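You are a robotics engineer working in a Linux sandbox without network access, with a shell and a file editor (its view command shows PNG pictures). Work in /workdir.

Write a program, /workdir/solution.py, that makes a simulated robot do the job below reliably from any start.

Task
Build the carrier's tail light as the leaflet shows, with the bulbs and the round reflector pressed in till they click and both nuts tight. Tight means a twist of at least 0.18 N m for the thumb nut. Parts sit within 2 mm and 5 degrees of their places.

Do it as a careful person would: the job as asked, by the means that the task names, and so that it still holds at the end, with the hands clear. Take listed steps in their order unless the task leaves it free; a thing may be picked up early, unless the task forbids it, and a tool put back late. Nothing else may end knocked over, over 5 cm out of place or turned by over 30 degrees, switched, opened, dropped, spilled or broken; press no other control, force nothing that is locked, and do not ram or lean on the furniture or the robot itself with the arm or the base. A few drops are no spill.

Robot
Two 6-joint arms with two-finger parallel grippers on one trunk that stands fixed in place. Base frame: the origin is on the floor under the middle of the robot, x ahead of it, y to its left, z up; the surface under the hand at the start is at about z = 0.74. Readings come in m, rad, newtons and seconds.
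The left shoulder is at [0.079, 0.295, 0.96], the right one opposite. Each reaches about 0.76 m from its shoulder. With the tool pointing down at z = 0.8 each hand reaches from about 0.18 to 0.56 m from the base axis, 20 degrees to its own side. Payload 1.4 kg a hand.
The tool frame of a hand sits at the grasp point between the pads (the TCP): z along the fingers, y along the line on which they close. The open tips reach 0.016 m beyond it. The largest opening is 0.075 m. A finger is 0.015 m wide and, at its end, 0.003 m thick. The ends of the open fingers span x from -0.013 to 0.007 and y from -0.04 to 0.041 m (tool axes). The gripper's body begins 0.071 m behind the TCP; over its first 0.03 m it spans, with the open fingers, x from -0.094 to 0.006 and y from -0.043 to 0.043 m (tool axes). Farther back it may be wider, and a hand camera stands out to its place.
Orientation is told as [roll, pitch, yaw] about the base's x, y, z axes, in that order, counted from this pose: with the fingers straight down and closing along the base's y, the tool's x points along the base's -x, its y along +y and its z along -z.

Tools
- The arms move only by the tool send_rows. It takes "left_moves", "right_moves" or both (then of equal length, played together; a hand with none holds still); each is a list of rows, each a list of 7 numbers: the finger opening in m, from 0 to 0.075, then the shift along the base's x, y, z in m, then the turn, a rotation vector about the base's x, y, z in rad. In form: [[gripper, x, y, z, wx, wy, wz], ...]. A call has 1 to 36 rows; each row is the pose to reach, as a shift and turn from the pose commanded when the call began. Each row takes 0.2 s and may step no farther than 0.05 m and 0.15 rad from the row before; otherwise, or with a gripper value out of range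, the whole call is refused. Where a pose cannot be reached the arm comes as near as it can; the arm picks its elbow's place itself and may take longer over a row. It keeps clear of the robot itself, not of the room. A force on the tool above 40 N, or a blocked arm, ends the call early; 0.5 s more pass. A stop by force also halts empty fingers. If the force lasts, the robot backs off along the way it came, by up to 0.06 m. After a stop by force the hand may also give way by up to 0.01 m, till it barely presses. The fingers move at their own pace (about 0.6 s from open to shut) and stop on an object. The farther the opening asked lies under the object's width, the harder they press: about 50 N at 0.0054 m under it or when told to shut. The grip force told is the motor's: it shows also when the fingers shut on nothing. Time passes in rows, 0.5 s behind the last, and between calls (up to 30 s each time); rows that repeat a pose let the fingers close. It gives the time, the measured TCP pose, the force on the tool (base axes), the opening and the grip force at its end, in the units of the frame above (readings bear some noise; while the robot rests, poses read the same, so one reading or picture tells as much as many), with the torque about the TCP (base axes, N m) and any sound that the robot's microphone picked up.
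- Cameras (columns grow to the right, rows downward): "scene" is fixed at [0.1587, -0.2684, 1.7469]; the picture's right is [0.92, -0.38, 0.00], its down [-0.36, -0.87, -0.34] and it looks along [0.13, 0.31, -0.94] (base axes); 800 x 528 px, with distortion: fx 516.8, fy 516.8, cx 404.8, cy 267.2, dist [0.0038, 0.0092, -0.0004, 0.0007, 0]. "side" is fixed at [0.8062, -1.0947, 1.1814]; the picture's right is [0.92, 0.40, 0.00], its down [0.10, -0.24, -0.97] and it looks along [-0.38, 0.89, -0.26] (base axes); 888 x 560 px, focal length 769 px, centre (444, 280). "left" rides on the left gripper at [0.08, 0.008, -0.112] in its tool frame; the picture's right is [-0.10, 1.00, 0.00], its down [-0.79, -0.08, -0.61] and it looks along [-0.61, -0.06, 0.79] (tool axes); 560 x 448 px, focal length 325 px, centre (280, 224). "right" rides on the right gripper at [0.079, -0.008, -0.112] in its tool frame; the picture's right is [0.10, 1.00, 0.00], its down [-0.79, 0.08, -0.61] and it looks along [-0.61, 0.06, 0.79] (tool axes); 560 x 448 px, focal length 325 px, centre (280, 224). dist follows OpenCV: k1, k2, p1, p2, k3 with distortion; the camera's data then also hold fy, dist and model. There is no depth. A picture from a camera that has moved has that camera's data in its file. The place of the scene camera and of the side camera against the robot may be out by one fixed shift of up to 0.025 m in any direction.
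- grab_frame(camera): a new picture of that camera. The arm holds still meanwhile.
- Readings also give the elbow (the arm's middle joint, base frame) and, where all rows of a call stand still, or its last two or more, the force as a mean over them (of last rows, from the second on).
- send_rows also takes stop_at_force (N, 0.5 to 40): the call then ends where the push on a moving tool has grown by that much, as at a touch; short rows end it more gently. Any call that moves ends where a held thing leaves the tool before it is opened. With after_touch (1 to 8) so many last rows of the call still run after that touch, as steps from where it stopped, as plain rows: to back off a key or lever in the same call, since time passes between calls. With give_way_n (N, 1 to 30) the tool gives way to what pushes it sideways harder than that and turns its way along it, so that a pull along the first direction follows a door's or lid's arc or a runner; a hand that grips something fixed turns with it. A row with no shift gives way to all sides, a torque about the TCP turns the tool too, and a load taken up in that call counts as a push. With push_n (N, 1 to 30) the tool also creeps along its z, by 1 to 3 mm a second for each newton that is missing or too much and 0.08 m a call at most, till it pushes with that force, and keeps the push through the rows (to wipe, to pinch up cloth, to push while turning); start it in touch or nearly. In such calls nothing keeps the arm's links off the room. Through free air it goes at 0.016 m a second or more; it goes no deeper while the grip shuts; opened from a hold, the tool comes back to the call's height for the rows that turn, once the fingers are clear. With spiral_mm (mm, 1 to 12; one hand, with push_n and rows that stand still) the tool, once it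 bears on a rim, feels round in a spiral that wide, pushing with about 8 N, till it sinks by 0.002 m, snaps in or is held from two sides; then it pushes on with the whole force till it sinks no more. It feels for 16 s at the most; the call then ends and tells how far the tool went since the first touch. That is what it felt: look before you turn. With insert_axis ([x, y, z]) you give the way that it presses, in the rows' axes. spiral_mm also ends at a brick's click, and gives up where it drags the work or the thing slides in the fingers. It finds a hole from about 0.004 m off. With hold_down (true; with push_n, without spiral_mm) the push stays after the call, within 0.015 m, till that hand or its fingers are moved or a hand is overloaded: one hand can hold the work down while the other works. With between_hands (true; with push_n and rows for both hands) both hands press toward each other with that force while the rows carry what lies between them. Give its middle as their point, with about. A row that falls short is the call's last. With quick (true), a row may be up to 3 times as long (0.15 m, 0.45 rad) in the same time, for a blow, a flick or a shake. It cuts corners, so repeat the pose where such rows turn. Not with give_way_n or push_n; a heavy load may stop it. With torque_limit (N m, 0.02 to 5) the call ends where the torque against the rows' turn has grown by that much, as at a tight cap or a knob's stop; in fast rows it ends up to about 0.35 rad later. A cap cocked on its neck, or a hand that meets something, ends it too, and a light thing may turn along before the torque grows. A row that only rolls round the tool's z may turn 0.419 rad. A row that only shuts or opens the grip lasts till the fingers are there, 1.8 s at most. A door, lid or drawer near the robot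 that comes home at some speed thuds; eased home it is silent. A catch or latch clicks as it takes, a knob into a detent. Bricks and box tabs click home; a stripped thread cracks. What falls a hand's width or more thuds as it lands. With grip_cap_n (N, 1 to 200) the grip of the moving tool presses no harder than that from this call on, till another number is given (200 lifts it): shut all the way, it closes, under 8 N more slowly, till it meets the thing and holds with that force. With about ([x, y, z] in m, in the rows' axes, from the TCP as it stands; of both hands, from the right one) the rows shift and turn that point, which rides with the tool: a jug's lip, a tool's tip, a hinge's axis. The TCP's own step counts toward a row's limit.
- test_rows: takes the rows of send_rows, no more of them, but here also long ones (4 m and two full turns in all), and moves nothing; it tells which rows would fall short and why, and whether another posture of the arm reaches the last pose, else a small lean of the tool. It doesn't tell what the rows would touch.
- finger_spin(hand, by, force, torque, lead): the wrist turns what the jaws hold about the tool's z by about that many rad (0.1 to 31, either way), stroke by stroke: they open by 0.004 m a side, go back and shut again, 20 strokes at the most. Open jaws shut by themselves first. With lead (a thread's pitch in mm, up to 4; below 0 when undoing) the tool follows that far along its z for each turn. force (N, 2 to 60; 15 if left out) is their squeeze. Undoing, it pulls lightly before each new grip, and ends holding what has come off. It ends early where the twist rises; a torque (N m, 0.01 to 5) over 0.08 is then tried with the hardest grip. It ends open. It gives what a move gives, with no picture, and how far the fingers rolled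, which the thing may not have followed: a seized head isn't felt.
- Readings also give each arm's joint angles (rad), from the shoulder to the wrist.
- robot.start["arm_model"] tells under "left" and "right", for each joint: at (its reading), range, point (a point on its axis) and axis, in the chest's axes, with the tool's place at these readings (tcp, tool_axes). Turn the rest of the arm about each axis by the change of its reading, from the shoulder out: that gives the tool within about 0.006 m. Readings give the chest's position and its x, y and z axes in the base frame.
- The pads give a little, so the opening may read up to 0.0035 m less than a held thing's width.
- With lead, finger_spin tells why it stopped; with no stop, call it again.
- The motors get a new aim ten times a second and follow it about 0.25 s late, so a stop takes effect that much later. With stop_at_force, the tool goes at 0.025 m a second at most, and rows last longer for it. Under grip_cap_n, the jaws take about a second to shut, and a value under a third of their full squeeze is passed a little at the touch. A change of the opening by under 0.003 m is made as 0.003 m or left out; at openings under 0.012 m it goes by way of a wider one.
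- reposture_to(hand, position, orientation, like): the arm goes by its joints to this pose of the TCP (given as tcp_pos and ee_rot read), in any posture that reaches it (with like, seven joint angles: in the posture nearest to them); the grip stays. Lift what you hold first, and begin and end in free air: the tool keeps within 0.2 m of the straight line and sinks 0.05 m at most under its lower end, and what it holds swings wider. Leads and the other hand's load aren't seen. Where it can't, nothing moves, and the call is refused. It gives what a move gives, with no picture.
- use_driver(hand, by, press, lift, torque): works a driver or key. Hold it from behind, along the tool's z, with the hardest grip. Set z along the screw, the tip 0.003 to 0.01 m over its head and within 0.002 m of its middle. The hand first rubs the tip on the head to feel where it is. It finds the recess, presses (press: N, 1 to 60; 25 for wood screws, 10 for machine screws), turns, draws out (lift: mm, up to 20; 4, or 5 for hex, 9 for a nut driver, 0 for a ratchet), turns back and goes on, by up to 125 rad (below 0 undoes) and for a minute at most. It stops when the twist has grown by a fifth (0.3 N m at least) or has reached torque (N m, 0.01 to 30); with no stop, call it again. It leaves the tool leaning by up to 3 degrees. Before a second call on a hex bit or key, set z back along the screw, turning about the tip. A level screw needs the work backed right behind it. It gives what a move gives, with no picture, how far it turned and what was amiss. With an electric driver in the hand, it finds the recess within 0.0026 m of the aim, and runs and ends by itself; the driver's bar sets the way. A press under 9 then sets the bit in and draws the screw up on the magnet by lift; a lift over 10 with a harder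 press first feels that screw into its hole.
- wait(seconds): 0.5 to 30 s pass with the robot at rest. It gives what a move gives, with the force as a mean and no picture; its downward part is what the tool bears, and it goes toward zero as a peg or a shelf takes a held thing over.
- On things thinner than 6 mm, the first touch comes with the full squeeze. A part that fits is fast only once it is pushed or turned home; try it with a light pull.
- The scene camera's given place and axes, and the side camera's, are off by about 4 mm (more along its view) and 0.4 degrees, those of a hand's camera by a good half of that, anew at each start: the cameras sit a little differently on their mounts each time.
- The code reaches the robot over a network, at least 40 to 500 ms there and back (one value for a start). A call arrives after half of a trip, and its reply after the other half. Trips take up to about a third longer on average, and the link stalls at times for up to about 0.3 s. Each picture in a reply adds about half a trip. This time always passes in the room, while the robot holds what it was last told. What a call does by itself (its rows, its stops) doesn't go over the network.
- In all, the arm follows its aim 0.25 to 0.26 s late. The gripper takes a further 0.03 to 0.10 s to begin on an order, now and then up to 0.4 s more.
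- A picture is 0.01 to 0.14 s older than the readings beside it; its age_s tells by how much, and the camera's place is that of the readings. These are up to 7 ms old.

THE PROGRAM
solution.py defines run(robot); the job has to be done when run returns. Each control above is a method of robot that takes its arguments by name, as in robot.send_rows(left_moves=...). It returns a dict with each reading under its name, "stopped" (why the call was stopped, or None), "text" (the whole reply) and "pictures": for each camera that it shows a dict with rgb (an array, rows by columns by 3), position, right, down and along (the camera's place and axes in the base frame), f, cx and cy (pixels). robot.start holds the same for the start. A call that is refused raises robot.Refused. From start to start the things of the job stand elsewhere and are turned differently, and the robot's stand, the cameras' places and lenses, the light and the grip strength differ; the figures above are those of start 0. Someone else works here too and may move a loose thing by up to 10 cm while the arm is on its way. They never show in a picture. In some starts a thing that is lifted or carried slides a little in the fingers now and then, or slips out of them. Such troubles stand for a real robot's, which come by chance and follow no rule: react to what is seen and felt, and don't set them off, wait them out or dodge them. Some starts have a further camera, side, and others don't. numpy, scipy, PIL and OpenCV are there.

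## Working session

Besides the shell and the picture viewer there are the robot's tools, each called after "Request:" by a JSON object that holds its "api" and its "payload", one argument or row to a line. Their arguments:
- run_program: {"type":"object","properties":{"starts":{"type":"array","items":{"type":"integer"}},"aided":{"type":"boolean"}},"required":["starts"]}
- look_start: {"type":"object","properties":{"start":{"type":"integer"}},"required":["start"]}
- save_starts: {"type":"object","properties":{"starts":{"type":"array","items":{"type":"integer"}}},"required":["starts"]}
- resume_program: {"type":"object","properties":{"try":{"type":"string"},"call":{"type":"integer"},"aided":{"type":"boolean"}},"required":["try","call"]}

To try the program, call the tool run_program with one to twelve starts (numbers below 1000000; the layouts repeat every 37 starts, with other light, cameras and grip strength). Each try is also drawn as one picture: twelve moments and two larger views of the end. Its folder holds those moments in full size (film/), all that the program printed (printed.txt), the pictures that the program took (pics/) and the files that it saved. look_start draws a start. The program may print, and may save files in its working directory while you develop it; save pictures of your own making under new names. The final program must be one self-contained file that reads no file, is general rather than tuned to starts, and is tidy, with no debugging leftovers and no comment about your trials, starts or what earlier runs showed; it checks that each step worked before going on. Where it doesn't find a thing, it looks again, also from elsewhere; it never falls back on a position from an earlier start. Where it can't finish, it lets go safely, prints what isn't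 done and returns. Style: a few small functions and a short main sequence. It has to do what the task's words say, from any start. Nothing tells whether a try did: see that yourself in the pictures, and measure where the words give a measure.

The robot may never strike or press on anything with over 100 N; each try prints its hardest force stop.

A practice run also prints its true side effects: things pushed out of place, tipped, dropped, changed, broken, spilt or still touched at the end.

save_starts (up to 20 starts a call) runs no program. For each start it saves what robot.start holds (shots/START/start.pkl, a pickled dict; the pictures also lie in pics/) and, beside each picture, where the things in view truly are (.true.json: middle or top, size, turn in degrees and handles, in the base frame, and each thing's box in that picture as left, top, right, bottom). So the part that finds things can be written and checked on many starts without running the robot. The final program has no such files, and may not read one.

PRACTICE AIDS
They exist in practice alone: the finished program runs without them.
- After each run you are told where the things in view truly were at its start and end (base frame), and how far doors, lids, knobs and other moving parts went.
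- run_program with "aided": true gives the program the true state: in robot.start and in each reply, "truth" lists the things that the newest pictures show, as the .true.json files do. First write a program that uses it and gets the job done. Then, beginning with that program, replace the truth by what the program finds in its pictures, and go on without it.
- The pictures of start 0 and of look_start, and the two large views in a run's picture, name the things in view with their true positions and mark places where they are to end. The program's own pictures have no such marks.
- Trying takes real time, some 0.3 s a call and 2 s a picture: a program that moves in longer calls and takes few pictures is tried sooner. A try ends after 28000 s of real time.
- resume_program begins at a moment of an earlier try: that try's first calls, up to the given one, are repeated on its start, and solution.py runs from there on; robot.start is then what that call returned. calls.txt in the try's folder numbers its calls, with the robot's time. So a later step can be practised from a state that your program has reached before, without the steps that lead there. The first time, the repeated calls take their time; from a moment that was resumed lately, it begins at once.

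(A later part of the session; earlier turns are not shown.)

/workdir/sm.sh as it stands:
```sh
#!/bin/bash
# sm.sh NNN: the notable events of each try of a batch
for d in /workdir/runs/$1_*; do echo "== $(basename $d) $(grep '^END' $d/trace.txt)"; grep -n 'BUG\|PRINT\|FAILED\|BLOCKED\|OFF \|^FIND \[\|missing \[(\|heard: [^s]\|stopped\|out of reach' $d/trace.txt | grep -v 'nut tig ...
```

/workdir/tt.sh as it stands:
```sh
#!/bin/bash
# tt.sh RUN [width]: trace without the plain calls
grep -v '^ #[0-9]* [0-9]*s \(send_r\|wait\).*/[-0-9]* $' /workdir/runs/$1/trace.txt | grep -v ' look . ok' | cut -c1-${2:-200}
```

Request:
{"api": "run_program", "payload": {
  "starts": [74,75,76,77,78,79,81,82,84,85],
  "aided": true
}}

```text
start 74: the program ran to its end; ended at 2583 s after 1825 calls; force stops 0; side effects: none; picture: runs/039_start74/film.png
truly, at the start (base frame, m): reflector cup middle [0.463, 0.322, 0.76], turned -90.0 degrees; orange lens middle [0.221, 0.174, 0.773], turned 143.0 degrees; reflector cup middle [0.52, 0.296, 0.756], turned 88.0 degrees; red lens middle [0.223, 0.051, 0.773], turned 91.0 degrees; reflector cup middle [0.391, 0.322, 0.76], turned -90.0 degrees; red lens middle [0.254, -0.33, 0.769], turned -54.0 degrees; reflector cup middle [0.31, 0.257, 0.76], turned 57.0 degrees; white lens middle [0.206, -0.108, 0.773], turned 121.0 degrees; reflector cup middle [0.305, 0.37, 0.757], turned -161.0 degrees; red lens middle [0.211, 0.37, 0.769], turned 144.0 degrees; lens bezel middle [0.47, 0.02, 0.763], turned -90.0 degrees; push-fit bulb middle [0.4, -0.206, 0.767], turned -90.0 degrees; push-fit bulb middle [0.4, -0.248, 0.767], turned -90.0 degrees; push-fit bulb middle [0.541, -0.251, 0.749], turned 123.0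 degrees; push-fit bulb middle [0.372, -0.287, 0.758], turned 87.0 degrees; thumb nut middle [0.465, -0.212, 0.758], turned -90.0 degrees
truly, at the end (base frame, m): reflector cup middle [0.373, 0.02, 0.78], turned -139.0 degrees; orange lens middle [0.373, 0.133, 0.787], turned 130.0 degrees; reflector cup middle [0.373, -0.091, 0.78], turned 30.0 degrees; red lens middle [0.373, 0.077, 0.787], turned 60.0 degrees; reflector cup middle [0.373, 0.133, 0.78], turned -122.0 degrees; red lens middle [0.373, -0.091, 0.787], turned 60.0 degrees; white lens middle [0.373, -0.035, 0.787], turned 113.0 degrees; red lens middle [0.373, 0.021, 0.787], turned 36.0 degrees; lens bezel middle [0.373, 0.02, 0.77], turned -90.0 degrees; push-fit bulb middle [0.373, -0.036, 0.787], turned -68.0 degrees; push-fit bulb middle [0.373, -0.092, 0.787], turned -71.0 degrees; push-fit bulb middle [0.373, 0.076, 0.787], turned -126.0 degrees; push-fit bulb middle [0.373, 0.02, 0.787], turned 114.0 degrees; thumb nut middle [0.373, 0.188, 0.784], turned 6.0 degrees; thumb nut middle [0.373, -0.148, 0.784], turned 15.0 degrees; round reflex reflector middle [0.316, 0.021, 0.765], turned 161.0 degrees
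trying again: stopped in row 4 (right hand): the held thing left the tool; the commanded pose is now the measured one
trying again: stopped in row 4 (left hand): the held thing left the tool; the commanded pose is now the measured one
trying again: stopped in row 13 (right hand): the held thing left the tool; the commanded pose is now the measured one
trying again: stopped in row 14 (right hand): the held thing left the tool; the commanded pose is now the measured one
nut tightened with 0.34 N m
nut tightened with 0.47 N m
the tail light is built

start 75: the program ran to its end; ended at 2427 s after 1847 calls; force stops 0; side effects: none; picture: runs/039_start75/film.png
truly, at the start (base frame, m): reflector cup middle [0.46, 0.292, 0.76], turned -147.0 degrees; orange lens middle [0.242, 0.2, 0.773], turned -36.0 degrees; reflector cup middle [0.539, 0.31, 0.751], turned -136.0 degrees; red lens middle [0.229, 0.118, 0.773], turned -90.0 degrees; reflector cup middle [0.325, 0.37, 0.757], turned 17.0 degrees; red lens middle [0.215, -0.274, 0.773], turned 76.0 degrees; reflector cup middle [0.391, 0.254, 0.76], turned -90.0 degrees; white lens middle [0.233, -0.053, 0.773], turned 77.0 degrees; reflector cup middle [0.305, 0.277, 0.76], turned 38.0 degrees; red lens middle [0.228, 0.34, 0.773], turned 124.0 degrees; lens bezel middle [0.47, 0.02, 0.763], turned -90.0 degrees; push-fit bulb middle [0.4, -0.206, 0.767], turned -90.0 degrees; push-fit bulb middle [0.451, -0.283, 0.758], turned 91.0 degrees; push-fit bulb middle [0.527, -0.183, 0.749], turned -72.0 degrees; push-fit bulb middle [0.263, -0.217, 0.758], turned -13.0 degrees; push-fit bulb middle [0.274, -0.308, 0.758], turned 170.0 degrees
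truly, at the end (base frame, m): reflector cup middle [0.373, 0.02, 0.78], turned 163.0 degrees; orange lens middle [0.373, 0.133, 0.787], turned -84.0 degrees; reflector cup middle [0.373, -0.036, 0.78], turned 169.0 degrees; red lens middle [0.373, 0.077, 0.787], turned -99.0 degrees; reflector cup middle [0.373, -0.092, 0.78], turned -116.0 degrees; red lens middle [0.373, -0.091, 0.787], turned 54.0 degrees; reflector cup middle [0.373, 0.132, 0.78], turned -110.0 degrees; white lens middle [0.373, -0.036, 0.787], turned 94.0 degrees; reflector cup middle [0.373, 0.077, 0.78], turned 8.0 degrees; red lens middle [0.373, 0.021, 0.787], turned 68.0 degrees; lens bezel middle [0.373, 0.02, 0.77], turned -90.0 degrees; push-fit bulb middle [0.373, -0.092, 0.787], turned -71.0 degrees; push-fit bulb middle [0.373, 0.02, 0.787], turned -75.0 degrees; push-fit bulb middle [0.373, 0.076, 0.787], turned 173.0 degrees; push-fit bulb middle [0.373, 0.132, 0.787], turned -46.0 degrees; push-fit bulb middle [0.373, -0.036, 0.787], turned -98.0 degrees
trying again: the bezel does not go into its seat
nut tightened with 0.41 N m
nut tightened with 0.32 N m
the tail light is built

start 76: the program ran to its end; ended at 3118 s after 1987 calls; force stops 0; side effects: none; picture: runs/039_start76/film.png
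truly, at the start (base frame, m): reflector cup middle [0.606, 0.417, 0.76], turned 32.0 degrees; orange lens middle [0.329, 0.302, 0.773], turned -90.0 degrees; reflector cup middle [0.563, 0.354, 0.76], turned -90.0 degrees; red lens middle [0.314, 0.169, 0.773], turned 83.0 degrees; reflector cup middle [0.347, 0.239, 0.76], turned -97.0 degrees; red lens middle [0.329, -0.062, 0.773], turned -90.0 degrees; reflector cup middle [0.487, 0.395, 0.76], turned 61.0 degrees; white lens middle [0.338, 0.065, 0.773], turned 71.0 degrees; reflector cup middle [0.394, 0.417, 0.76], turned 172.0 degrees; red lens middle [0.315, 0.41, 0.773], turned -46.0 degrees; lens bezel middle [0.57, 0.12, 0.763], turned -90.0 degrees; push-fit bulb middle [0.623, -0.086, 0.749], turned 98.0 degrees; push-fit bulb middle [0.632, -0.134, 0.749], turned 114.0 degrees; push-fit bulb middle [0.668, -0.125, 0.749], turned 89.0 degrees; push-fit bulb middle [0.346, -0.002, 0.758], turned -41.0 degrees; push-fit bulb middle [0.299, 0.008, 0.758], turned -18.0 degrees
truly, at the end (base frame, m): reflector cup middle [0.472, 0.064, 0.78], turned -18.0 degrees; orange lens middle [0.473, 0.233, 0.787], turned -37.0 degrees; reflector cup middle [0.473, 0.009, 0.78], turned -131.0 degrees; red lens middle [0.473, 0.008, 0.787], turned -173.0 degrees; red lens middle [0.473, 0.177, 0.787], turned -61.0 degrees; reflector cup middle [0.473, 0.12, 0.78], turned 21.0 degrees; white lens middle [0.473, 0.064, 0.787], turned -7.0 degrees; reflector cup middle [0.473, 0.232, 0.78], turned 141.0 degrees; red lens middle [0.473, 0.12, 0.787], turned -162.0 degrees; lens bezel middle [0.473, 0.12, 0.77], turned -90.0 degrees; push-fit bulb middle [0.473, 0.009, 0.787], turned -49.0 degrees; push-fit bulb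 middle [0.473, 0.121, 0.787], turned -154.0 degrees; push-fit bulb middle [0.473, 0.065, 0.787], turned -105.0 degrees; push-fit bulb middle [0.473, 0.177, 0.787], turned 179.0 degrees; thumb nut middle [0.473, 0.289, 0.784], turned -146.0 degrees; thumb nut middle [0.473, -0.047, 0.784], turned -29.0 degrees
trying again: the fingers missed the cup
nut tightened with 0.38 N m
trying again: stopped in row 20 (left hand): the held thing left the tool; the commanded pose is now the measured one
trying again: stopped in row 20 (left hand): the held thing left the tool; the commanded pose is now the measured one
nut tightened with 0.37 N m
the tail light is built

start 77: the program ran to its end; ended at 2097 s after 1918 calls; force stops 0; side effects: none; picture: runs/039_start77/film.png
truly, at the start (base frame, m): reflector cup middle [0.559, 0.297, 0.76], turned -59.0 degrees; orange lens middle [0.329, 0.202, 0.773], turned -90.0 degrees; reflector cup middle [0.623, 0.263, 0.756], turned 90.0 degrees; red lens middle [0.348, 0.122, 0.773], turned -111.0 degrees; reflector cup middle [0.491, 0.322, 0.76], turned -90.0 degrees; red lens middle [0.339, -0.16, 0.773], turned 83.0 degrees; reflector cup middle [0.444, 0.26, 0.76], turned -2.0 degrees; white lens middle [0.311, -0.049, 0.773], turned -122.0 degrees; reflector cup middle [0.411, 0.363, 0.756], turned -42.0 degrees; red lens middle [0.321, 0.322, 0.773], turned 163.0 degrees; lens bezel middle [0.57, 0.02, 0.763], turned -90.0 degrees; push-fit bulb middle [0.639, -0.245, 0.749], turned -9.0 degrees; push-fit bulb middle [0.529, -0.248, 0.758], turned 78.0 degrees; push-fit bulb middle [0.5, -0.29, 0.767], turned -90.0 degrees; push-fit bulb middle [0.354, 0.012, 0.758], turned 50.0 degrees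; push-fit bulb middle [0.298, -0.247, 0.758], turned 60.0 degrees
truly, at the end (base frame, m): reflector cup middle [0.473, 0.02, 0.78], turned -92.0 degrees; orange lens middle [0.474, 0.133, 0.787], turned -8.0 degrees; reflector cup middle [0.474, -0.092, 0.78], turned 49.0 degrees; red lens middle [0.473, 0.076, 0.787], turned -10.0 degrees; reflector cup middle [0.473, 0.077, 0.78], turned -119.0 degrees; red lens middle [0.473, -0.091, 0.787], turned 180.0 degrees; reflector cup middle [0.474, 0.132, 0.78], turned -83.0 degrees; white lens middle [0.473, -0.035, 0.787], turned 113.0 degrees; reflector cup middle [0.473, -0.036, 0.78], turned 91.0 degrees; red lens middle [0.473, 0.02, 0.787], turned -120.0 degrees; lens bezel middle [0.336, 0.055, 0.753], turned -89.0 degrees; push-fit bulb middle [0.474, 0.02, 0.787], turned -109.0 degrees; push-fit bulb middle [0.474, 0.076, 0.787], turned 136.0 degrees; push-fit bulb middle [0.473, -0.092, 0.787], turned -79.0 degrees; push-fit bulb middle [0.473, -0.036, 0.787], turned 8.0 degrees; push-fit bulb middle [0.474, 0.132, 0.787], turned 178.0 degrees
trying again: the bulb did not click
trying again: stopped in row 3 (left hand): the held thing left the tool; the commanded pose is now the measured one
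trying again: the bezel does not go into its seat
trying again: the bezel does not go into its seat
trying again: the bezel does not go into its seat
trying again: the bezel does not go into its seat
not done: lens, lens, lens, lens, lens, bezel, nut, nut, reflector

start 78: the program ran to its end; ended at 3987 s after 2451 calls; force stops 0; side effects: none; picture: runs/039_start78/film.png
truly, at the start (base frame, m): reflector cup middle [0.542, 0.313, 0.751], turned -96.0 degrees; orange lens middle [0.201, 0.423, 0.769], turned 121.0 degrees; reflector cup middle [0.601, 0.327, 0.751], turned 22.0 degrees; red lens middle [0.219, 0.118, 0.773], turned -15.0 degrees; reflector cup middle [0.336, 0.294, 0.76], turned 18.0 degrees; red lens middle [0.202, -0.096, 0.773], turned -54.0 degrees; reflector cup middle [0.227, 0.234, 0.76], turned -56.0 degrees; white lens middle [0.225, 0.006, 0.773], turned -4.0 degrees; reflector cup middle [0.281, 0.411, 0.756], turned -99.0 degrees; red lens middle [0.207, 0.313, 0.773], turned 56.0 degrees; lens bezel middle [0.47, 0.07, 0.763], turned -90.0 degrees; push-fit bulb middle [0.447, -0.159, 0.758], turned -44.0 degrees; push-fit bulb middle [0.4, -0.198, 0.767], turned -90.0 degrees; push-fit bulb middle [0.521, -0.213, 0.753], turned -25.0 degrees; push-fit bulb middle [0.316, -0.184, 0.758], turned -32.0 degrees; push-fit bulb middle [0.257, -0.273, 0.752], turned -63.0 degrees
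truly, at the end (base frame, m): reflector cup middle [0.372, 0.07, 0.78], turned -95.0 degrees; orange lens middle [0.373, 0.182, 0.787], turned 14.0 degrees; reflector cup middle [0.373, -0.043, 0.78], turned -35.0 degrees; red lens middle [0.373, 0.07, 0.787], turned -39.0 degrees; reflector cup middle [0.289, 0.297, 0.76], turned -14.0 degrees; red lens middle [0.373, -0.042, 0.787], turned -105.0 degrees; reflector cup middle [0.372, 0.126, 0.78], turned -65.0 degrees; white lens middle [0.373, 0.014, 0.787], turned -22.0 degrees; reflector cup middle [0.373, 0.014, 0.78], turned 157.0 degrees; red lens middle [0.373, 0.126, 0.787], turned 87.0 degrees; lens bezel middle [0.373, 0.069, 0.77], turned -90.0 degrees; push-fit bulb middle [0.373, 0.014, 0.787], turned -137.0 degrees; push-fit bulb middle [0.373, -0.042, 0.787], turned -68.0 degrees; push-fit bulb middle [0.373, 0.07, 0.787], turned 158.0 degrees; push-fit bulb middle [0.372, 0.182, 0.787], turned -8.0 degrees; push-fit bulb middle [0.373, 0.126, 0.787], turned -63.0 degrees
trying again: the bulb sits wrong in the hand
trying again: the fingers met something over the bulb
trying again: the bulb does not go into its seat
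trying again: stopped in row 15 (right hand): the held thing left the tool; the commanded pose is now the measured one
trying again: stopped in row 1 (right hand): the held thing left the tool; the commanded pose is now the measured one
nut tightened with 0.46 N m
nut tightened with 0.46 N m
the tail light is built

start 79: the program ran to its end; ended at 2149 s after 1531 calls; force stops 0; side effects: none; picture: runs/039_start79/film.png
truly, at the start (base frame, m): reflector cup middle [0.487, 0.23, 0.76], turned -161.0 degrees; orange lens middle [0.229, 0.102, 0.773], turned -90.0 degrees; reflector cup middle [0.598, 0.176, 0.751], turned -113.0 degrees; red lens middle [0.238, -0.056, 0.773], turned 23.0 degrees; reflector cup middle [0.32, 0.165, 0.76], turned 80.0 degrees; red lens middle [0.192, -0.246, 0.773], turned 169.0 degrees; reflector cup middle [0.375, 0.242, 0.76], turned 157.0 degrees; white lens middle [0.206, -0.336, 0.773], turned 94.0 degrees; reflector cup middle [0.282, 0.228, 0.76], turned -161.0 degrees; red lens middle [0.197, 0.193, 0.773], turned -76.0 degrees; lens bezel middle [0.47, -0.08, 0.763], turned -90.0 degrees; push-fit bulb middle [0.531, -0.082, 0.749], turned 180.0 degrees; push-fit bulb middle [0.501, -0.305, 0.758], turned 76.0 degrees; push-fit bulb middle [0.491, -0.368, 0.758], turned -30.0 degrees; push-fit bulb middle [0.345, -0.327, 0.767], turned -90.0 degrees; push-fit bulb middle [0.356, -0.404, 0.759], turned 95.0 degrees
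truly, at the end (base frame, m): reflector cup middle [0.374, -0.136, 0.78], turned 151.0 degrees; orange lens middle [0.374, 0.033, 0.787], turned -120.0 degrees; reflector cup middle [0.374, -0.192, 0.78], turned -165.0 degrees; red lens middle [0.374, -0.079, 0.787], turned 26.0 degrees; reflector cup middle [0.374, -0.08, 0.78], turned -51.0 degrees; red lens middle [0.374, -0.191, 0.787], turned 111.0 degrees; reflector cup middle [0.374, 0.032, 0.78], turned 127.0 degrees; white lens middle [0.374, -0.136, 0.787], turned 154.0 degrees; reflector cup middle [0.374, -0.024, 0.78], turned 98.0 degrees; red lens middle [0.374, -0.023, 0.787], turned -180.0 degrees; lens bezel middle [0.373, -0.079, 0.77], turned 90.0 degrees; push-fit bulb middle [0.374, -0.08, 0.787], turned 156.0 degrees; push-fit bulb middle [0.374, -0.136, 0.787], turned 134.0 degrees; push-fit bulb middle [0.374, 0.032, 0.787], turned -38.0 degrees; push-fit bulb middle [0.374, -0.192, 0.787], turned -59.0 degrees; push-fit bulb middle [0.374, -0.024, 0.787], turned 170.0 degrees
nut tightened with 0.37 N m
nut tightened with 0.41 N m
the tail light is built

start 81: the program ran to its end; ended at 2577 s after 1593 calls; force stops 0; side effects: none; picture: runs/039_start81/film.png
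truly, at the start (base frame, m): reflector cup middle [0.463, 0.322, 0.76], turned -90.0 degrees; orange lens middle [0.206, 0.229, 0.773], turned 124.0 degrees; reflector cup middle [0.609, 0.295, 0.751], turned -126.0 degrees; red lens middle [0.21, 0.114, 0.773], turned 95.0 degrees; reflector cup middle [0.347, 0.265, 0.76], turned -49.0 degrees; red lens middle [0.217, -0.267, 0.773], turned -15.0 degrees; reflector cup middle [0.282, 0.286, 0.76], turned 178.0 degrees; white lens middle [0.24, -0.061, 0.773], turned -121.0 degrees; reflector cup middle [0.208, 0.024, 0.76], turned 103.0 degrees; red lens middle [0.197, 0.325, 0.773], turned -28.0 degrees; lens bezel middle [0.47, 0.02, 0.763], turned -90.0 degrees; push-fit bulb middle [0.4, -0.206, 0.767], turned -90.0 degrees; push-fit bulb middle [0.502, -0.201, 0.758], turned -98.0 degrees; push-fit bulb middle [0.435, -0.287, 0.758], turned 177.0 degrees; push-fit bulb middle [0.345, -0.227, 0.767], turned -90.0 degrees; push-fit bulb middle [0.286, -0.323, 0.749], turned -83.0 degrees
truly, at the end (base frame, m): reflector cup middle [0.373, 0.021, 0.78], turned -129.0 degrees; orange lens middle [0.373, 0.132, 0.787], turned 84.0 degrees; reflector cup middle [0.373, -0.036, 0.78], turned -175.0 degrees; red lens middle [0.373, 0.021, 0.787], turned 15.0 degrees; reflector cup middle [0.373, 0.077, 0.78], turned -69.0 degrees; red lens middle [0.373, -0.091, 0.787], turned 46.0 degrees; reflector cup middle [0.373, 0.132, 0.78], turned 150.0 degrees; white lens middle [0.373, -0.035, 0.787], turned -128.0 degrees; reflector cup middle [0.373, -0.092, 0.78], turned 102.0 degrees; red lens middle [0.373, 0.077, 0.787], turned -129.0 degrees; lens bezel middle [0.372, 0.021, 0.77], turned -90.0 degrees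; push-fit bulb middle [0.373, -0.036, 0.787], turned -70.0 degrees; push-fit bulb middle [0.373, 0.132, 0.787], turned -47.0 degrees; push-fit bulb middle [0.373, 0.02, 0.787], turned 166.0 degrees; push-fit bulb middle [0.373, -0.092, 0.787], turned -73.0 degrees; push-fit bulb middle [0.373, 0.076, 0.787], turned 46.0 degrees
trying again: a pose was out of reach
trying again: a pose was out of reach
nut tightened with 0.41 N m
nut tightened with 0.34 N m
trying again: the reflector is not where it was
trying again: the reflector is not where it was
the tail light is built

start 82: the program ran to its end; ended at 2372 s after 1786 calls; force stops 0; side effects: none; picture: runs/039_start82/film.png
truly, at the start (base frame, m): reflector cup middle [0.705, 0.283, 0.751], turned 90.0 degrees; orange lens middle [0.307, 0.218, 0.773], turned 54.0 degrees; reflector cup middle [0.555, 0.294, 0.76], turned 61.0 degrees; red lens middle [0.295, 0.121, 0.773], turned 167.0 degrees; reflector cup middle [0.445, 0.264, 0.76], turned -153.0 degrees; red lens middle [0.329, -0.162, 0.773], turned -90.0 degrees; reflector cup middle [0.348, -0.005, 0.76], turned 64.0 degrees; white lens middle [0.329, -0.078, 0.773], turned -90.0 degrees; reflector cup middle [0.413, 0.359, 0.757], turned 3.0 degrees; red lens middle [0.318, 0.345, 0.773], turned 101.0 degrees; lens bezel middle [0.57, 0.02, 0.763], turned -90.0 degrees; push-fit bulb middle [0.5, -0.206, 0.767], turned -90.0 degrees; push-fit bulb middle [0.605, -0.191, 0.758], turned -89.0 degrees; push-fit bulb middle [0.5, -0.29, 0.767], turned -90.0 degrees; push-fit bulb middle [0.432, -0.302, 0.758], turned -15.0 degrees; push-fit bulb middle [0.322, -0.303, 0.758], turned 13.0 degrees
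truly, at the end (base frame, m): reflector cup middle [0.474, -0.092, 0.78], turned 36.0 degrees; orange lens middle [0.474, 0.132, 0.787], turned -11.0 degrees; reflector cup middle [0.474, 0.02, 0.78], turned 33.0 degrees; red lens middle [0.474, 0.076, 0.787], turned 97.0 degrees; reflector cup middle [0.474, 0.076, 0.78], turned 107.0 degrees; red lens middle [0.474, -0.092, 0.787], turned 177.0 degrees; white lens middle [0.473, -0.036, 0.787], turned 18.0 degrees; reflector cup middle [0.473, -0.036, 0.78], turned 120.0 degrees; red lens middle [0.474, 0.02, 0.787], turned 171.0 degrees; lens bezel middle [0.474, 0.02, 0.77], turned -90.0 degrees; push-fit bulb middle [0.473, -0.036, 0.787], turned -46.0 degrees; push-fit bulb middle [0.473, 0.076, 0.787], turned 125.0 degrees; push-fit bulb middle [0.473, -0.092, 0.787], turned -45.0 degrees; push-fit bulb middle [0.473, 0.02, 0.787], turned -172.0 degrees; push-fit bulb middle [0.474, 0.132, 0.787], turned -114.0 degrees; thumb nut middle [0.474, 0.188, 0.784], turned 101.0 degrees
trying again: the bulb did not click
trying again: the bezel sits wrong in the hand
nut tightened with 0.36 N m
nut tightened with 0.42 N m
the tail light is built

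start 84: the program ran to its end; ended at 2732 s after 1570 calls; force stops 0; side effects: none; picture: runs/039_start84/film.png
truly, at the start (base frame, m): reflector cup middle [0.452, 0.235, 0.76], turned 110.0 degrees; orange lens middle [0.229, 0.152, 0.773], turned -90.0 degrees; reflector cup middle [0.573, 0.267, 0.751], turned 6.0 degrees; red lens middle [0.229, 0.068, 0.773], turned -90.0 degrees; reflector cup middle [0.391, 0.272, 0.76], turned -90.0 degrees; red lens middle [0.229, -0.212, 0.773], turned -90.0 degrees; reflector cup middle [0.253, -0.018, 0.76], turned 97.0 degrees; white lens middle [0.209, -0.111, 0.773], turned 138.0 degrees; reflector cup middle [0.283, 0.31, 0.756], turned -5.0 degrees; lens bezel middle [0.47, -0.03, 0.763], turned -90.0 degrees; push-fit bulb middle [0.525, -0.078, 0.752], turned -27.0 degrees; push-fit bulb middle [0.564, -0.35, 0.75], turned 174.0 degrees; push-fit bulb middle [0.532, -0.284, 0.749], turned -132.0 degrees; push-fit bulb middle [0.305, -0.266, 0.758], turned 75.0 degrees; push-fit bulb middle [0.246, -0.265, 0.758], turned 101.0 degrees; thumb nut middle [0.444, -0.248, 0.758], turned 145.0 degrees
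truly, at the end (base frame, m): reflector cup middle [0.374, 0.082, 0.78], turned 91.0 degrees; orange lens middle [0.374, 0.082, 0.787], turned -127.0 degrees; reflector cup middle [0.373, -0.029, 0.78], turned -56.0 degrees; red lens middle [0.373, -0.03, 0.787], turned -29.0 degrees; reflector cup middle [0.374, 0.027, 0.78], turned -131.0 degrees; red lens middle [0.373, -0.142, 0.787], turned -69.0 degrees; reflector cup middle [0.373, -0.086, 0.78], turned 58.0 degrees; white lens middle [0.373, -0.086, 0.787], turned -148.0 degrees; reflector cup middle [0.373, -0.142, 0.78], turned -119.0 degrees; red lens middle [0.373, 0.026, 0.787], turned -118.0 degrees; lens bezel middle [0.373, -0.031, 0.77], turned -90.0 degrees; push-fit bulb middle [0.373, 0.026, 0.787], turned -34.0 degrees; push-fit bulb middle [0.373, -0.086, 0.787], turned -84.0 degrees; push-fit bulb middle [0.373, -0.142, 0.787], turned -108.0 degrees; push-fit bulb middle [0.373, 0.082, 0.787], turned -74.0 degrees; push-fit bulb middle [0.373, -0.03, 0.787], turned -84.0 degrees
nut tightened with 0.34 N m
nut tightened with 0.34 N m
the tail light is built

start 85: the program ran to its end; ended at 814 s after 596 calls; force stops 0; side effects: none; picture: runs/039_start85/film.png
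truly, at the start (base frame, m): reflector cup middle [0.58, 0.233, 0.76], turned 157.0 degrees; orange lens middle [0.399, 0.201, 0.773], turned 73.0 degrees; reflector cup middle [0.664, 0.262, 0.751], turned -178.0 degrees; red lens middle [0.297, 0.014, 0.773], turned 170.0 degrees; reflector cup middle [0.491, 0.272, 0.76], turned -90.0 degrees; red lens middle [0.335, -0.371, 0.77], turned -179.0 degrees; reflector cup middle [0.332, -0.058, 0.76], turned 113.0 degrees; white lens middle [0.323, -0.18, 0.773], turned 137.0 degrees; reflector cup middle [0.392, 0.291, 0.76], turned 54.0 degrees; red lens middle [0.319, 0.284, 0.773], turned 22.0 degrees; lens bezel middle [0.57, -0.03, 0.763], turned -90.0 degrees; push-fit bulb middle [0.658, -0.32, 0.749], turned -5.0 degrees; push-fit bulb middle [0.606, -0.319, 0.758], turned -174.0 degrees; push-fit bulb middle [0.5, -0.34, 0.767], turned -90.0 degrees; push-fit bulb middle [0.47, -0.304, 0.758], turned 63.0 degrees; push-fit bulb middle [0.329, -0.284, 0.758], turned 122.0 degrees
truly, at the end (base frame, m): reflector cup middle [0.473, -0.03, 0.78], turned 116.0 degrees; orange lens middle [0.399, 0.201, 0.773], turned 73.0 degrees; reflector cup middle [0.751, 0.272, 0.751], turned -174.0 degrees; red lens middle [0.297, 0.014, 0.773], turned 170.0 degrees; reflector cup middle [0.472, 0.027, 0.78], turned -120.0 degrees; red lens middle [0.335, -0.371, 0.77], turned -179.0 degrees; reflector cup middle [0.472, -0.142, 0.78], turned 133.0 degrees; white lens middle [0.323, -0.18, 0.773], turned 137.0 degrees; reflector cup middle [0.473, 0.082, 0.78], turned 142.0 degrees; red lens middle [0.319, 0.284, 0.773], turned 22.0 degrees; lens bezel middle [0.57, -0.03, 0.763], turned -90.0 degrees; push-fit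 bulb middle [0.658, -0.32, 0.749], turned -5.0 degrees; push-fit bulb middle [0.605, -0.317, 0.758], turned 102.0 degrees; push-fit bulb middle [0.5, -0.34, 0.767], turned -90.0 degrees; push-fit bulb middle [0.472, -0.304, 0.759], turned -1.0 degrees; push-fit bulb middle [0.329, -0.282, 0.759], turned 66.0 degrees
trying again: the cup is not where it was
trying again: the cup is out of reach
trying again: the cup is out of reach
trying again: the cup is out of reach
trying again: the cup is out of reach
trying again: the cup is out of reach
trying again: the cup is out of reach
trying again: the cup is out of reach
trying again: the cup is out of reach
trying again: the cup is out of reach
trying again: the cup is out of reach
trying again: the cup is out of reach
trying again: the cup is out of reach
trying again: the cup is out of reach
trying again: the cup is out of reach
trying again: the cup is out of reach
trying again: the cup is out of reach
trying again: the cup is out of reach
trying again: the cup is out of reach
not done: cup, bulb, bulb, bulb, bulb, bulb, lens, lens, lens, lens, lens, bezel, nut, nut, reflector
```

```bash
cd /workdir
./sm.sh 039 170 16
```

```text
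== 039_start74 END calls 1825 cpu 190 real 3225 MB 367
1227: #974 1244s send_r r n4 [2.3 2.5 34.4]  tcp[203.9 -92.3 830.3] F[-0.8 -1.8  0.8] T0.05 w1.3/0 stopped in row 4 (right hand): the held thing left the tool; the comman
1228:PRINT trying again: stopped in row 4 (right hand): the held thing left the tool; the commanded pose is now the measured one
1230:FIND [-164.4 -124.3 807.6]
1476: #1168 1470s send_r l n8 [-101.5 -0.2 27.3]  tcp[429.4 10.5 874.3] F[ 0.8 -1.4  0.2] T0.03 w0.0/38 stopped in row 4 (left hand): the held thing left the tool; the co
1477:PRINT trying again: stopped in row 4 (left hand): the held thing left the tool; the commanded pose is now the measured one
1479:FIND [55.9 -3.5 861.6]
1766: #1415 1909s send_r r n16 [1.1 -0.6 3.2]  tcp[379.8 -161.7 800.9] F[-0.1 -0.2 -0.8] T0.06 w0.0/0 stopped in row 13 (right hand): the held thing left the tool; the co
1767:PRINT trying again: stopped in row 13 (right hand): the held thing left the tool; the commanded pose is now the measured one
1804: #1448 1965s send_r r n16 [0.8 0.1 3.2]  tcp[377.9 -162.9 798.7] F[ 0.2 -0.9  0.4] T0.04 w0.0/1 stopped in row 14 (right hand): the held thing left the tool; the com
1805:PRINT trying again: stopped in row 14 (right hand): the held thing left the tool; the commanded pose is now the measured one
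2243:PRINT the tail light is built
== 039_start75 END calls 1847 cpu 165 real 2986 MB 367
805:   in hand bulb[23.8 -0.2 24.0] ax(-64.5 0.2) moved [0.1 0.0 -0.3] belief 0.38 OFF 2.9 mid [97.4 -299.5 776.4] tilt 4 ['bulb[96.0 -302.0 776.0] t7 z[0.757, 0.796]']
1523:   touched down from [-1.5 0.5 41.5] [-0.1 0.5 39.8] miss [-0.2 -1.0 40.5] [0.5 -1.0 39.9] BLOCKED
1551:   touched down from [0.5 0.1 41.1] [0.7 0.1 39.0] miss [-0.7 -0.7 35.3] [0.3 -0.7 36.3] BLOCKED
1578:   touched down from [-0.1 0.7 36.7] [-0.3 0.7 36.9] miss [-0.3 -1.4 7.3] [-0.6 -1.4 9.0] BLOCKED
1610:   touched down from [-0.5 -1.0 40.6] [-0.7 -1.0 41.2] miss [0.3 -0.6 7.6] [-1.5 -0.6 8.4] BLOCKED
1633:   touched down from [-1.8 0.5 40.9] [-2.1 0.5 39.9] miss [0.7 -1.0 7.3] [-0.8 -1.0 8.3] BLOCKED
1636:PRINT trying again: the bezel does not go into its seat
2260:PRINT the tail light is built
== 039_start76 END calls 1987 cpu 190 real 3537 MB 365
143:PRINT trying again: the fingers missed the cup
161:   EXAMINE FAILED cup chrome [-127.5 131.9 766.2] tilt 70 belief 0.08 moved 14.0 []
162:FIND [-125.9 119.2 760.7]
987:   in hand bulb[2.8 17.7 13.4] ax(0.0 -89.5) moved [0.3 -0.3 0.2] belief 0.61 OFF 3.7 mid [192.4 -244.6 779.5] tilt 90 ['bulb[196.0 -244.0 779.0] t90 z[0.769, 0.788]'
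990:   in hand bulb[2.9 17.6 13.3] ax(0.2 -89.6) moved [0.1 -0.1 -0.0] belief 0.63 OFF 2.9 mid [-87.5 -120.4 771.1] tilt 90 ['bulb[-86.0 -119.0 769.0] t90 z[0.756, 0.782]
1721:   touched down from [-0.6 -0.4 41.6] [-0.9 -0.4 41.0] miss [-0.6 -2.1 39.7] [-0.8 -2.1 42.0] BLOCKED
1757:   touched down from [1.1 -1.1 41.2] [0.8 -1.1 41.4] miss [-0.9 -3.2 34.6] [-0.2 -3.1 43.5] BLOCKED
2243: #1843 2870s send_r l n20 [-0.2 2.9 -1.3]  tcp[490.0 281.4 800.3] F[-5.6  0.6  0.3] T-0.01 w0.0/16 stopped in row 20 (left hand): the held thing left the tool; the c
2244:PRINT trying again: stopped in row 20 (left hand): the held thing left the tool; the commanded pose is now the measured one
2269: #1865 2918s send_r l n20 [0.6 2.0 0.7]  tcp[493.9 284.3 799.8] F[-1.  -0.6 -0.5] T-0.03 w0.0/18 stopped in row 20 (left hand): the held thing left the tool; the com
2270:PRINT trying again: stopped in row 20 (left hand): the held thing left the tool; the commanded pose is now the measured one
2416:PRINT the tail light is built
== 039_start77 END calls 1918 cpu 166 real 2770 MB 314
483:   touched down from [-0.5 -0.0 4.3] miss [-0.7 -0.1 3.4] BLOCKED
786:   in hand bulb[19.5 -0.9 30.1] ax(-49.5 0.1) moved [-0.0 -0.1 -0.0] belief 0.61 OFF 3.1 mid [-156.5 18.0 779.2] tilt 0 ['bulb[-157.0 21.0 779.0] t3 z[0.76, 0.798]']
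897:PRINT trying again: the bulb did not click
1448: #1153 1363s send_r l n3 [2.9 -0.3 32.5]  tcp[567.8 75.3 795.0] F[-3.6  1.2 -0.6] T0.00 w0.0/41 stopped in row 3 (left hand): the held thing left the tool; the comma
1449:PRINT trying again: stopped in row 3 (left hand): the held thing left the tool; the commanded pose is now the measured one
1451:FIND [95.6 -1.3 788.6]
1522:   in hand bezel[48.8 0.4 38.9] ax(23.9 -0.7) moved [0.3 -0.1 -0.3] belief 0.38 OFF 56.2 mid [90.8 59.2 786.1] tilt 1 []
1525:   in hand bezel[48.9 0.5 38.8] ax(23.9 -0.7) moved [0.1 0.0 -0.0] belief 0.44 OFF 56.3 mid [-2.1 6.3 821.6] tilt 2 []
1533:   in hand bezel[48.9 0.5 38.8] ax(23.9 -0.8) moved [0.0 -0.0 0.0] belief 0.46 OFF 56.1 mid [-0.1 0.1 817.0] tilt 1 []
1552:   in hand bezel[48.8 0.5 39.0] ax(24.0 -0.9) moved [-0.1 0.0 0.2] belief 0.41 OFF 55.7 mid [-0.1 0.7 816.5] tilt 1 []
1591:   in hand bezel[48.7 0.5 39.2] ax(24.1 -1.1) moved [-0.1 0.0 0.2] belief 0.38 OFF 56.3 mid [-0.5 0.2 816.3] tilt 1 []
1623:   in hand bezel[48.6 0.5 39.3] ax(24.2 -1.3) moved [-0.1 -0.0 0.1] belief 0.37 OFF 56.5 mid [-0.3 0.3 816.8] tilt 1 []
1655:   in hand bezel[48.5 0.5 39.4] ax(24.3 -1.5) moved [-0.1 -0.0 0.1] belief 0.38 OFF 56.4 mid [-0.3 0.3 816.1] tilt 1 []
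1680:PRINT trying again: the bezel does not go into its seat
1684:   in hand bezel[47.8 0.2 40.8] ax(26.0 -1.5) moved [-0.6 -0.3 1.4] belief 0.45 OFF 55.4 mid [-2.5 -1.6 842.1] tilt 1 []
1687:   in hand bezel[47.7 0.2 40.8] ax(26.0 -1.5) moved [-0.1 -0.0 -0.0] belief 0.42 OFF 56.1 mid [-146.8 91.1 761.7] tilt 1 []
== 039_start78 END calls 2451 cpu 247 real 4226 MB 408
675:PRINT trying again: the bulb sits wrong in the hand
744:   in hand bulb[1.6 0.3 46.4] ax(-4.5 -0.3) moved [0.2 -0.1 6.4] belief 0.12 OFF 8.4 mid [-2.2 57.3 815.7] tilt 4 ['bulb[-1.0 57.0 824.0] t1 z[0.806, 0.842]']
747:   in hand bulb[1.3 0.1 46.4] ax(-4.3 -0.2) moved [-0.3 -0.1 -0.0] belief 0.12 OFF 8.1 mid [-2.5 57.1 819.9] tilt 0 ['bulb[-2.0 57.0 828.0] t4 z[0.809, 0.847]']
762:   in hand bulb[1.4 0.1 46.4] ax(-4.2 -0.2) moved [0.1 0.1 0.1] belief 0.27 OFF 8.1 mid [-0.1 56.1 800.9] tilt 1 ['bulb[0.0 56.0 809.0] t5 z[0.79, 0.828]']
823:PRINT trying again: the fingers met something over the bulb
922:   in hand bulb[-0.6 0.1 39.1] ax(-0.7 -0.6) moved [0.3 -0.2 0.0] belief 0.09 OFF 6.2 mid [-6.1 58.7 826.2] tilt 1 ['bulb[-4.0 58.0 832.0] t34 z[0.809, 0.854]']
925:   in hand bulb[-1.2 0.7 38.9] ax(0.1 -0.9) moved [-0.4 0.5 -0.2] belief 0.12 OFF 6.0 mid [1.9 117.5 824.6] tilt 1 ['bulb[4.0 116.0 830.0] t34 z[0.808, 0.852]']
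939:   in hand bulb[-1.2 0.7 38.9] ax(0.1 -1.1) moved [0.0 -0.1 0.0] belief 0.27 OFF 5.8 mid [-0.6 112.4 802.6] tilt 1 ['bulb[1.0 111.0 808.0] t34 z[0.786, 0.83]']
947:   touched down from [-0.5 -0.2 4.5] miss [-0.5 -0.3 4.1] BLOCKED
960:   EXAMINE FAILED bulb white [-3.0 121.6 773.8] tilt 74 belief 0.34 moved 21.2 ['bulb[-5.0 115.0 794.0] t53 z[0.773, 0.815]']
961:FIND [-1.0 111.8 792.5]
974:   EXAMINE FAILED bulb white [-41.4 11.4 765.8] tilt 75 belief 0.26 moved 4.7 []
1018:   EXAMINE FAILED bulb white [-182.3 -2.5 759.6] tilt 76 belief 0.24 moved 2.1 []
1024:   EXAMINE FAILED bulb white [221.7 83.8 748.5] tilt 87 belief 0.25 moved 1.9 []
1029:   EXAMINE FAILED bulb white [-41.2 10.2 760.0] tilt 78 belief 0.00 moved 0.9 []
1036:   EXAMINE FAILED bulb white [-27.1 -288.2 766.5] tilt 0 belief 0.11 moved 2.3 []
== 039_start79 END calls 1531 cpu 146 real 2728 MB 327
585:   in hand bulb[24.3 -0.1 22.0] ax(-64.8 -0.2) moved [-0.0 -0.0 0.1] belief 0.57 OFF 3.0 mid [-70.9 229.0 778.4] tilt 11 ['bulb[-71.0 232.0 778.0] t12 z[0.758, 0.798]
785:   EXAMINE FAILED bulb white [-95.3 -194.7 767.0] tilt 0 belief 0.02 moved 7.5 []
786:FIND [-99.6 -200.7 768.4]
1892:PRINT the tail light is built
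== 039_start81 END calls 1593 cpu 161 real 3040 MB 358
224: #177 265s send_r l n18 [-201.7 -4.1 -10.5]  tcp[199.1 36.0 868.6] F[-0.3  0.4  0.6] T-0.01 w74.9/0 left hand out of reach, approached as far as the arm can: row 17 (
225:PRINT trying again: a pose was out of reach
232: #182 283s send_r l n20 [-401.1 -187.3 32.7]  tcp[197.5 124.1 869.6] F[-0.1  0.1  1.3] T-0.03 w74.9/0 left hand out of reach, approached as far as the arm can: row 19
233:PRINT trying again: a pose was out of reach
1884:PRINT trying again: the reflector is not where it was
1899:PRINT trying again: the reflector is not where it was
1973:PRINT the tail light is built
== 039_start82 END calls 1786 cpu 161 real 2866 MB 370
518:PRINT trying again: the bulb did not click
1510:PRINT trying again: the bezel sits wrong in the hand
2173:PRINT the tail light is built
== 039_start84 END calls 1570 cpu 156 real 3231 MB 309
1949:PRINT the tail light is built
== 039_start85 END calls 596 cpu 166 real 777 MB 378
312:PRINT trying again: the cup is not where it was
319:   EXAMINE FAILED cup chrome [184.6 278.9 758.0] tilt 73 belief 0.07 moved 15.9 []
320:FIND [190.7 292.0 751.4]
337:PRINT trying again: the cup is out of reach
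343:   EXAMINE FAILED cup chrome [275.8 303.0 751.5] tilt 1 belief 0.19 moved 2.2 ['cup[278.0 302.0 751.0] t0 z[0.74, 0.762]']
344:FIND [277.4 301.6 751.5]
357:   EXAMINE FAILED cup chrome [276.3 299.4 752.0] tilt 1 belief 0.20 moved 2.0 ['cup[278.0 302.0 751.0] t0 z[0.74, 0.762]']
362:   EXAMINE FAILED cup chrome [174.9 223.7 754.5] tilt 74 belief 0.15 moved 6.9 []
411:PRINT trying again: the cup is out of reach
419:PRINT trying again: the cup is out of reach
427:PRINT trying again: the cup is out of reach
435:PRINT trying again: the cup is out of reach
441:   EXAMINE FAILED cup chrome [269.3 302.7 751.5] tilt 180 belief 0.17 moved 7.8 ['cup[278.0 302.0 751.0] t0 z[0.74, 0.762]']
442:FIND [277.1 301.9 751.8]
457:   EXAMINE FAILED cup chrome [267.9 301.4 751.6] tilt 180 belief 0.18 moved 9.1 ['cup[278.0 302.0 751.0] t0 z[0.74, 0.762]']
462:   EXAMINE FAILED cup chrome [171.6 227.7 757.0] tilt 72 belief 0.15 moved 10.6 []
```

```bash
cd /workdir && ./tt.sh 039_start78 190 | sed -n 1,75p
```

```text
FIND False
   examined bulb white [-57.3 -254.2 758.9] tilt 89 belief 0.50 moved 0.6 ['bulb[-57.0 -254.0 758.0] t90 z[0.748, 0.769]']
FOUND lens[-165.8 243.2 772.5] lens[-170.8 -166.1 772.6] lens[-153.8 48.2 772.3] missing []
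CHECKPOINT 46 cup5 cpu 23
 #51 look l UNLOCATED tool [-177.6 154.9 813.4] corr [0.0 0.0 0.0] n 64 0.85
 #53 look l UNLOCATED tool [-178.2 155.0 813.3] corr [0.0 0.0 0.0] n 63 0.75
   examined cup chrome [-145.8 164.8 761.1] tilt 0 belief 0.61 moved 1.2 ['cup[-146.0 164.0 760.0] t0 z[0.749, 0.771]']
PLAN cup[-145.8 164.8 750.1] ax(-0.0 0.2) chrome -> cup[0.0 56.0 769.0] ax(0.0 0.0) left cost 0.1 lean 5 width 37 tool z [-0.08, 0.03, -1.0]
   hover belief cup 0.50 [-146.1 164.8 761.0]
   approached [-147.4 165.3 764.1] miss [0.2 -0.4 0.8]
   in hand cup[-3.1 0.3 26.5] ax(4.8 0.0) moved [-0.3 0.3 0.0] belief 0.46  mid [-141.7 163.0 793.8] tilt 1 ['cup[-141.0 162.0 792.0] t1 z[0.781, 0.804]']
   in hand cup[-3.1 0.3 26.7] ax(4.4 0.0) moved [-0.1 0.1 0.2] belief 0.44  mid [-0.2 56.0 806.6] tilt 0 ['cup[0.0 56.0 805.0] t0 z[0.794, 0.817]']
   approached [0.0 56.0 784.4] miss [0.3 0.3 0.7]
   in hand cup[-3.1 0.3 26.7] ax(4.3 0.1) moved [-0.0 0.0 0.1] belief 0.41  mid [-0.6 56.4 796.0] tilt 0 ['cup[0.0 56.0 795.0] t0 z[0.784, 0.806]']
   step [-5.0] to mouth [-0.6 0.2 -1.3]
   step [-5.0] to mouth [1.3 -0.6 -5.7]
   touched down from [1.3 -0.6 5.7] miss [1.2 -0.6 0.5] 
   inserted cup calls 13
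CHECKPOINT 84 cup5 cpu 26
   examined cup chrome [0.7 55.8 780.4] tilt 1 belief 0.61 moved 1.1 ['cup[1.0 56.0 780.0] t0 z[0.769, 0.791]']
CHECKPOINT 89 cup4 cpu 27
   examined cup chrome [-36.9 224.2 760.3] tilt 0 belief 0.51 moved 0.5 ['cup[-37.0 224.0 760.0] t0 z[0.749, 0.771]']
PLAN cup[-36.9 224.2 749.3] ax(-0.0 -0.0) chrome -> cup[0.0 112.0 769.0] ax(0.0 0.0) left cost 0.0 lean 0 width 37 tool z [0.0, 0.0, -1.0]
   hover belief cup 0.56 [-37.0 223.9 760.3]
   approached [-38.0 223.9 763.3] miss [-0.4 0.0 -0.7]
   in hand cup[-1.4 -0.0 25.6] ax(-0.0 0.7) moved [0.1 0.2 0.2] belief 0.46  mid [-33.3 224.2 791.6] tilt 1 ['cup[-33.0 224.0 791.0] t1 z[0.78, 0.802]']
   in hand cup[-1.4 -0.1 25.7] ax(-0.5 0.8) moved [-0.1 -0.1 0.1] belief 0.41  mid [-0.8 113.6 805.5] tilt 1 ['cup[-1.0 114.0 805.0] t1 z[0.794, 0.817]']
   approached [0.0 112.0 784.4] miss [-0.1 -0.4 -2.6]
   in hand cup[-1.4 -0.0 25.7] ax(-0.5 0.8) moved [-0.0 0.1 0.0] belief 0.37  mid [-0.1 112.6 792.8] tilt 0 ['cup[0.0 113.0 793.0] t0 z[0.782, 0.804]']
   step [-5.0] to mouth [0.8 -0.1 -1.1]
   step [-5.0] to mouth [-0.5 0.0 -7.2]
   touched down from [-0.5 0.0 4.2] miss [-0.3 -0.1 -0.1] 
   inserted cup calls 17
CHECKPOINT 132 cup4 cpu 31
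   examined cup chrome [-0.5 112.3 780.5] tilt 0 belief 0.44 moved 0.4 ['cup[0.0 112.0 780.0] t0 z[0.769, 0.791]']
CHECKPOINT 137 cup3 cpu 32
   examined cup chrome [168.6 243.4 750.5] tilt 0 belief 0.44 moved 1.1 ['cup[169.0 243.0 751.0] t0 z[0.74, 0.762]']
PLAN cup[168.5 243.4 739.5] ax(0.3 -0.0) chrome -> cup[0.0 0.0 769.0] ax(0.0 0.0) left cost 0.2 lean 0 width 37 tool z [-0.0, 0.0, -1.0]
   hover belief cup 0.45 [168.0 242.9 750.5]
   approached [168.4 243.8 753.5] miss [0.1 -0.0 -0.3]
   in hand cup[-0.6 -0.0 25.8] ax(-0.9 0.4) moved [0.5 0.1 0.4] belief 0.47  mid [165.5 243.4 778.1] tilt 1 ['cup[167.0 244.0 779.0] t1 z[0.768, 0.79]']
   in hand cup[-0.6 -0.1 25.8] ax(-1.0 0.4) moved [-0.0 -0.0 0.0] belief 0.46  mid [-0.8 2.3 805.9] tilt 0 ['cup[-1.0 2.0 805.0] t1 z[0.794, 0.817]']
   approached [0.0 0.0 784.4] miss [0.4 -0.2 0.8]
   in hand cup[-0.7 -0.2 25.8] ax(-1.0 0.4) moved [-0.1 -0.1 -0.0] belief 0.42  mid [0.5 0.5 795.9] tilt 0 ['cup[1.0 0.0 795.0] t0 z[0.784, 0.807]']
   step [-5.0] to mouth [-0.5 1.1 -0.8]
   step [-5.0] to mouth [-0.1 -0.4 -8.1]
   touched down from [-0.1 -0.4 3.3] miss [-0.1 -0.2 0.1] 
   inserted cup calls 27
CHECKPOINT 185 cup3 cpu 34
   examined cup chrome [0.3 -0.3 780.3] tilt 0 belief 0.59 moved 0.7 ['cup[0.0 0.0 780.0] t0 z[0.769, 0.791]']
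CHECKPOINT 190 cup2 cpu 35
 #194 look l UNLOCATED tool [223.8 288.5 801.2] corr [0.0 0.0 0.0] n 20 0.79
   examined cup chrome [226.6 257.0 750.9] tilt 0 belief 0.52 moved 1.0 ['cup[228.0 257.0 751.0] t0 z[0.74, 0.762]']
PLAN cup[226.5 257.0 739.9] ax(0.5 -0.1) chrome -> cup[0.0 -112.0 769.0] ax(0.0 0.0) left cost 0.8 lean -25 width 37 tool z [0.41, 0.07, -0.91]
 #197 look l UNLOCATED tool [220.6 258.1 796.2] corr [0.0 0.0 0.0] n 0 0.00
   hover belief cup 0.39 [226.2 257.1 750.9]
   approached [227.2 257.3 753.9] miss [-0.1 -0.3 -2.6]
 #210 look l UNLOCATED tool [222.7 256.7 790.9] corr [0.0 0.0 0.0] n 0 0.00
   in hand cup[5.9 0.1 21.4] ax(-25.6 -0.5) moved [-0.4 -0.0 -0.2] belief 0.27  mid [226.4 257.2 780.0] tilt 1 ['cup[228.0 257.0 779.0] t0 z[0.768, 0.79]']
   in hand cup[5.5 0.3 22.4] ax(-22.6 -0.5) moved [0.1 0.2 0.8] belief 0.44  mid [-3.6 -112.0 800.6] tilt 3 ['cup[-3.0 -113.0 800.0] t1 z[0.789, 0.811]']
   in hand cup[5.4 0.3 22.4] ax(-22.4 -0.5) moved [-0.1 -0.1 -0.0] belief 0.46  mid [-2.9 -112.0 801.4] tilt 0 ['cup[-2.0 -113.0 801.0] t3 z[0.789, 0.813]']
   approached [0.0 -112.0 784.4] miss [0.1 0.3 -1.4]
   in hand cup[5.3 0.3 22.4] ax(-22.3 -0.5) moved [-0.0 0.1 -0.0] belief 0.44  mid [0.4 -111.2 793.8] tilt 0 ['cup[1.0 -112.0 793.0] t3 z[0.781, 0.805]']
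   step [-5.0] to mouth [-0.4 1.7 -4.2]
   touched down from [-0.4 1.7 7.2] miss [0.0 0.6 1.0] 
   inserted cup calls 18
CHECKPOINT 228 cup2 cpu 37
   examined cup chrome [0.5 -112.1 780.6] tilt 0 belief 0.49 moved 1.4 ['cup[1.0 -112.0 780.0] t0 z[0.769, 0.791]']
CHECKPOINT 233 cup1 cpu 38
   examined cup chrome [-91.8 341.3 755.4] tilt 25 belief 0.39 moved 0.5 ['cup[-92.0 341.0 756.0] t24 z[0.737, 0.775]']
PLAN cup[-91.7 336.8 745.3] ax(-0.1 24.5) chrome -> cup[0.0 -56.0 769.0] ax(0.0 0.0) left cost 0.1 lean -5 width 37 tool z [0.04, -0.34, -0.94]
   hover belief cup 0.34 [-91.5 340.9 755.3]
   approached [-91.7 341.6 758.2] miss [-0.1 -0.3 -0.2]
   in hand cup[0.2 0.1 26.1] ax(-4.6 -0.8) moved [0.3 -0.1 0.2] belief 0.47  mid [-88.8 343.1 786.0] tilt 24 ['cup[-89.0 343.0 787.0] t24 z[0.768, 0.806]']
   in hand cup[0.4 0.0 26.1] ax(-5.0 -0.9) moved [0.1 -0.1 -0.0] belief 0.43  mid [-1.6 -56.6 806.8] tilt 1 ['cup[-2.0 -56.0 807.0] t1 z[0.796, 0.818]']
```

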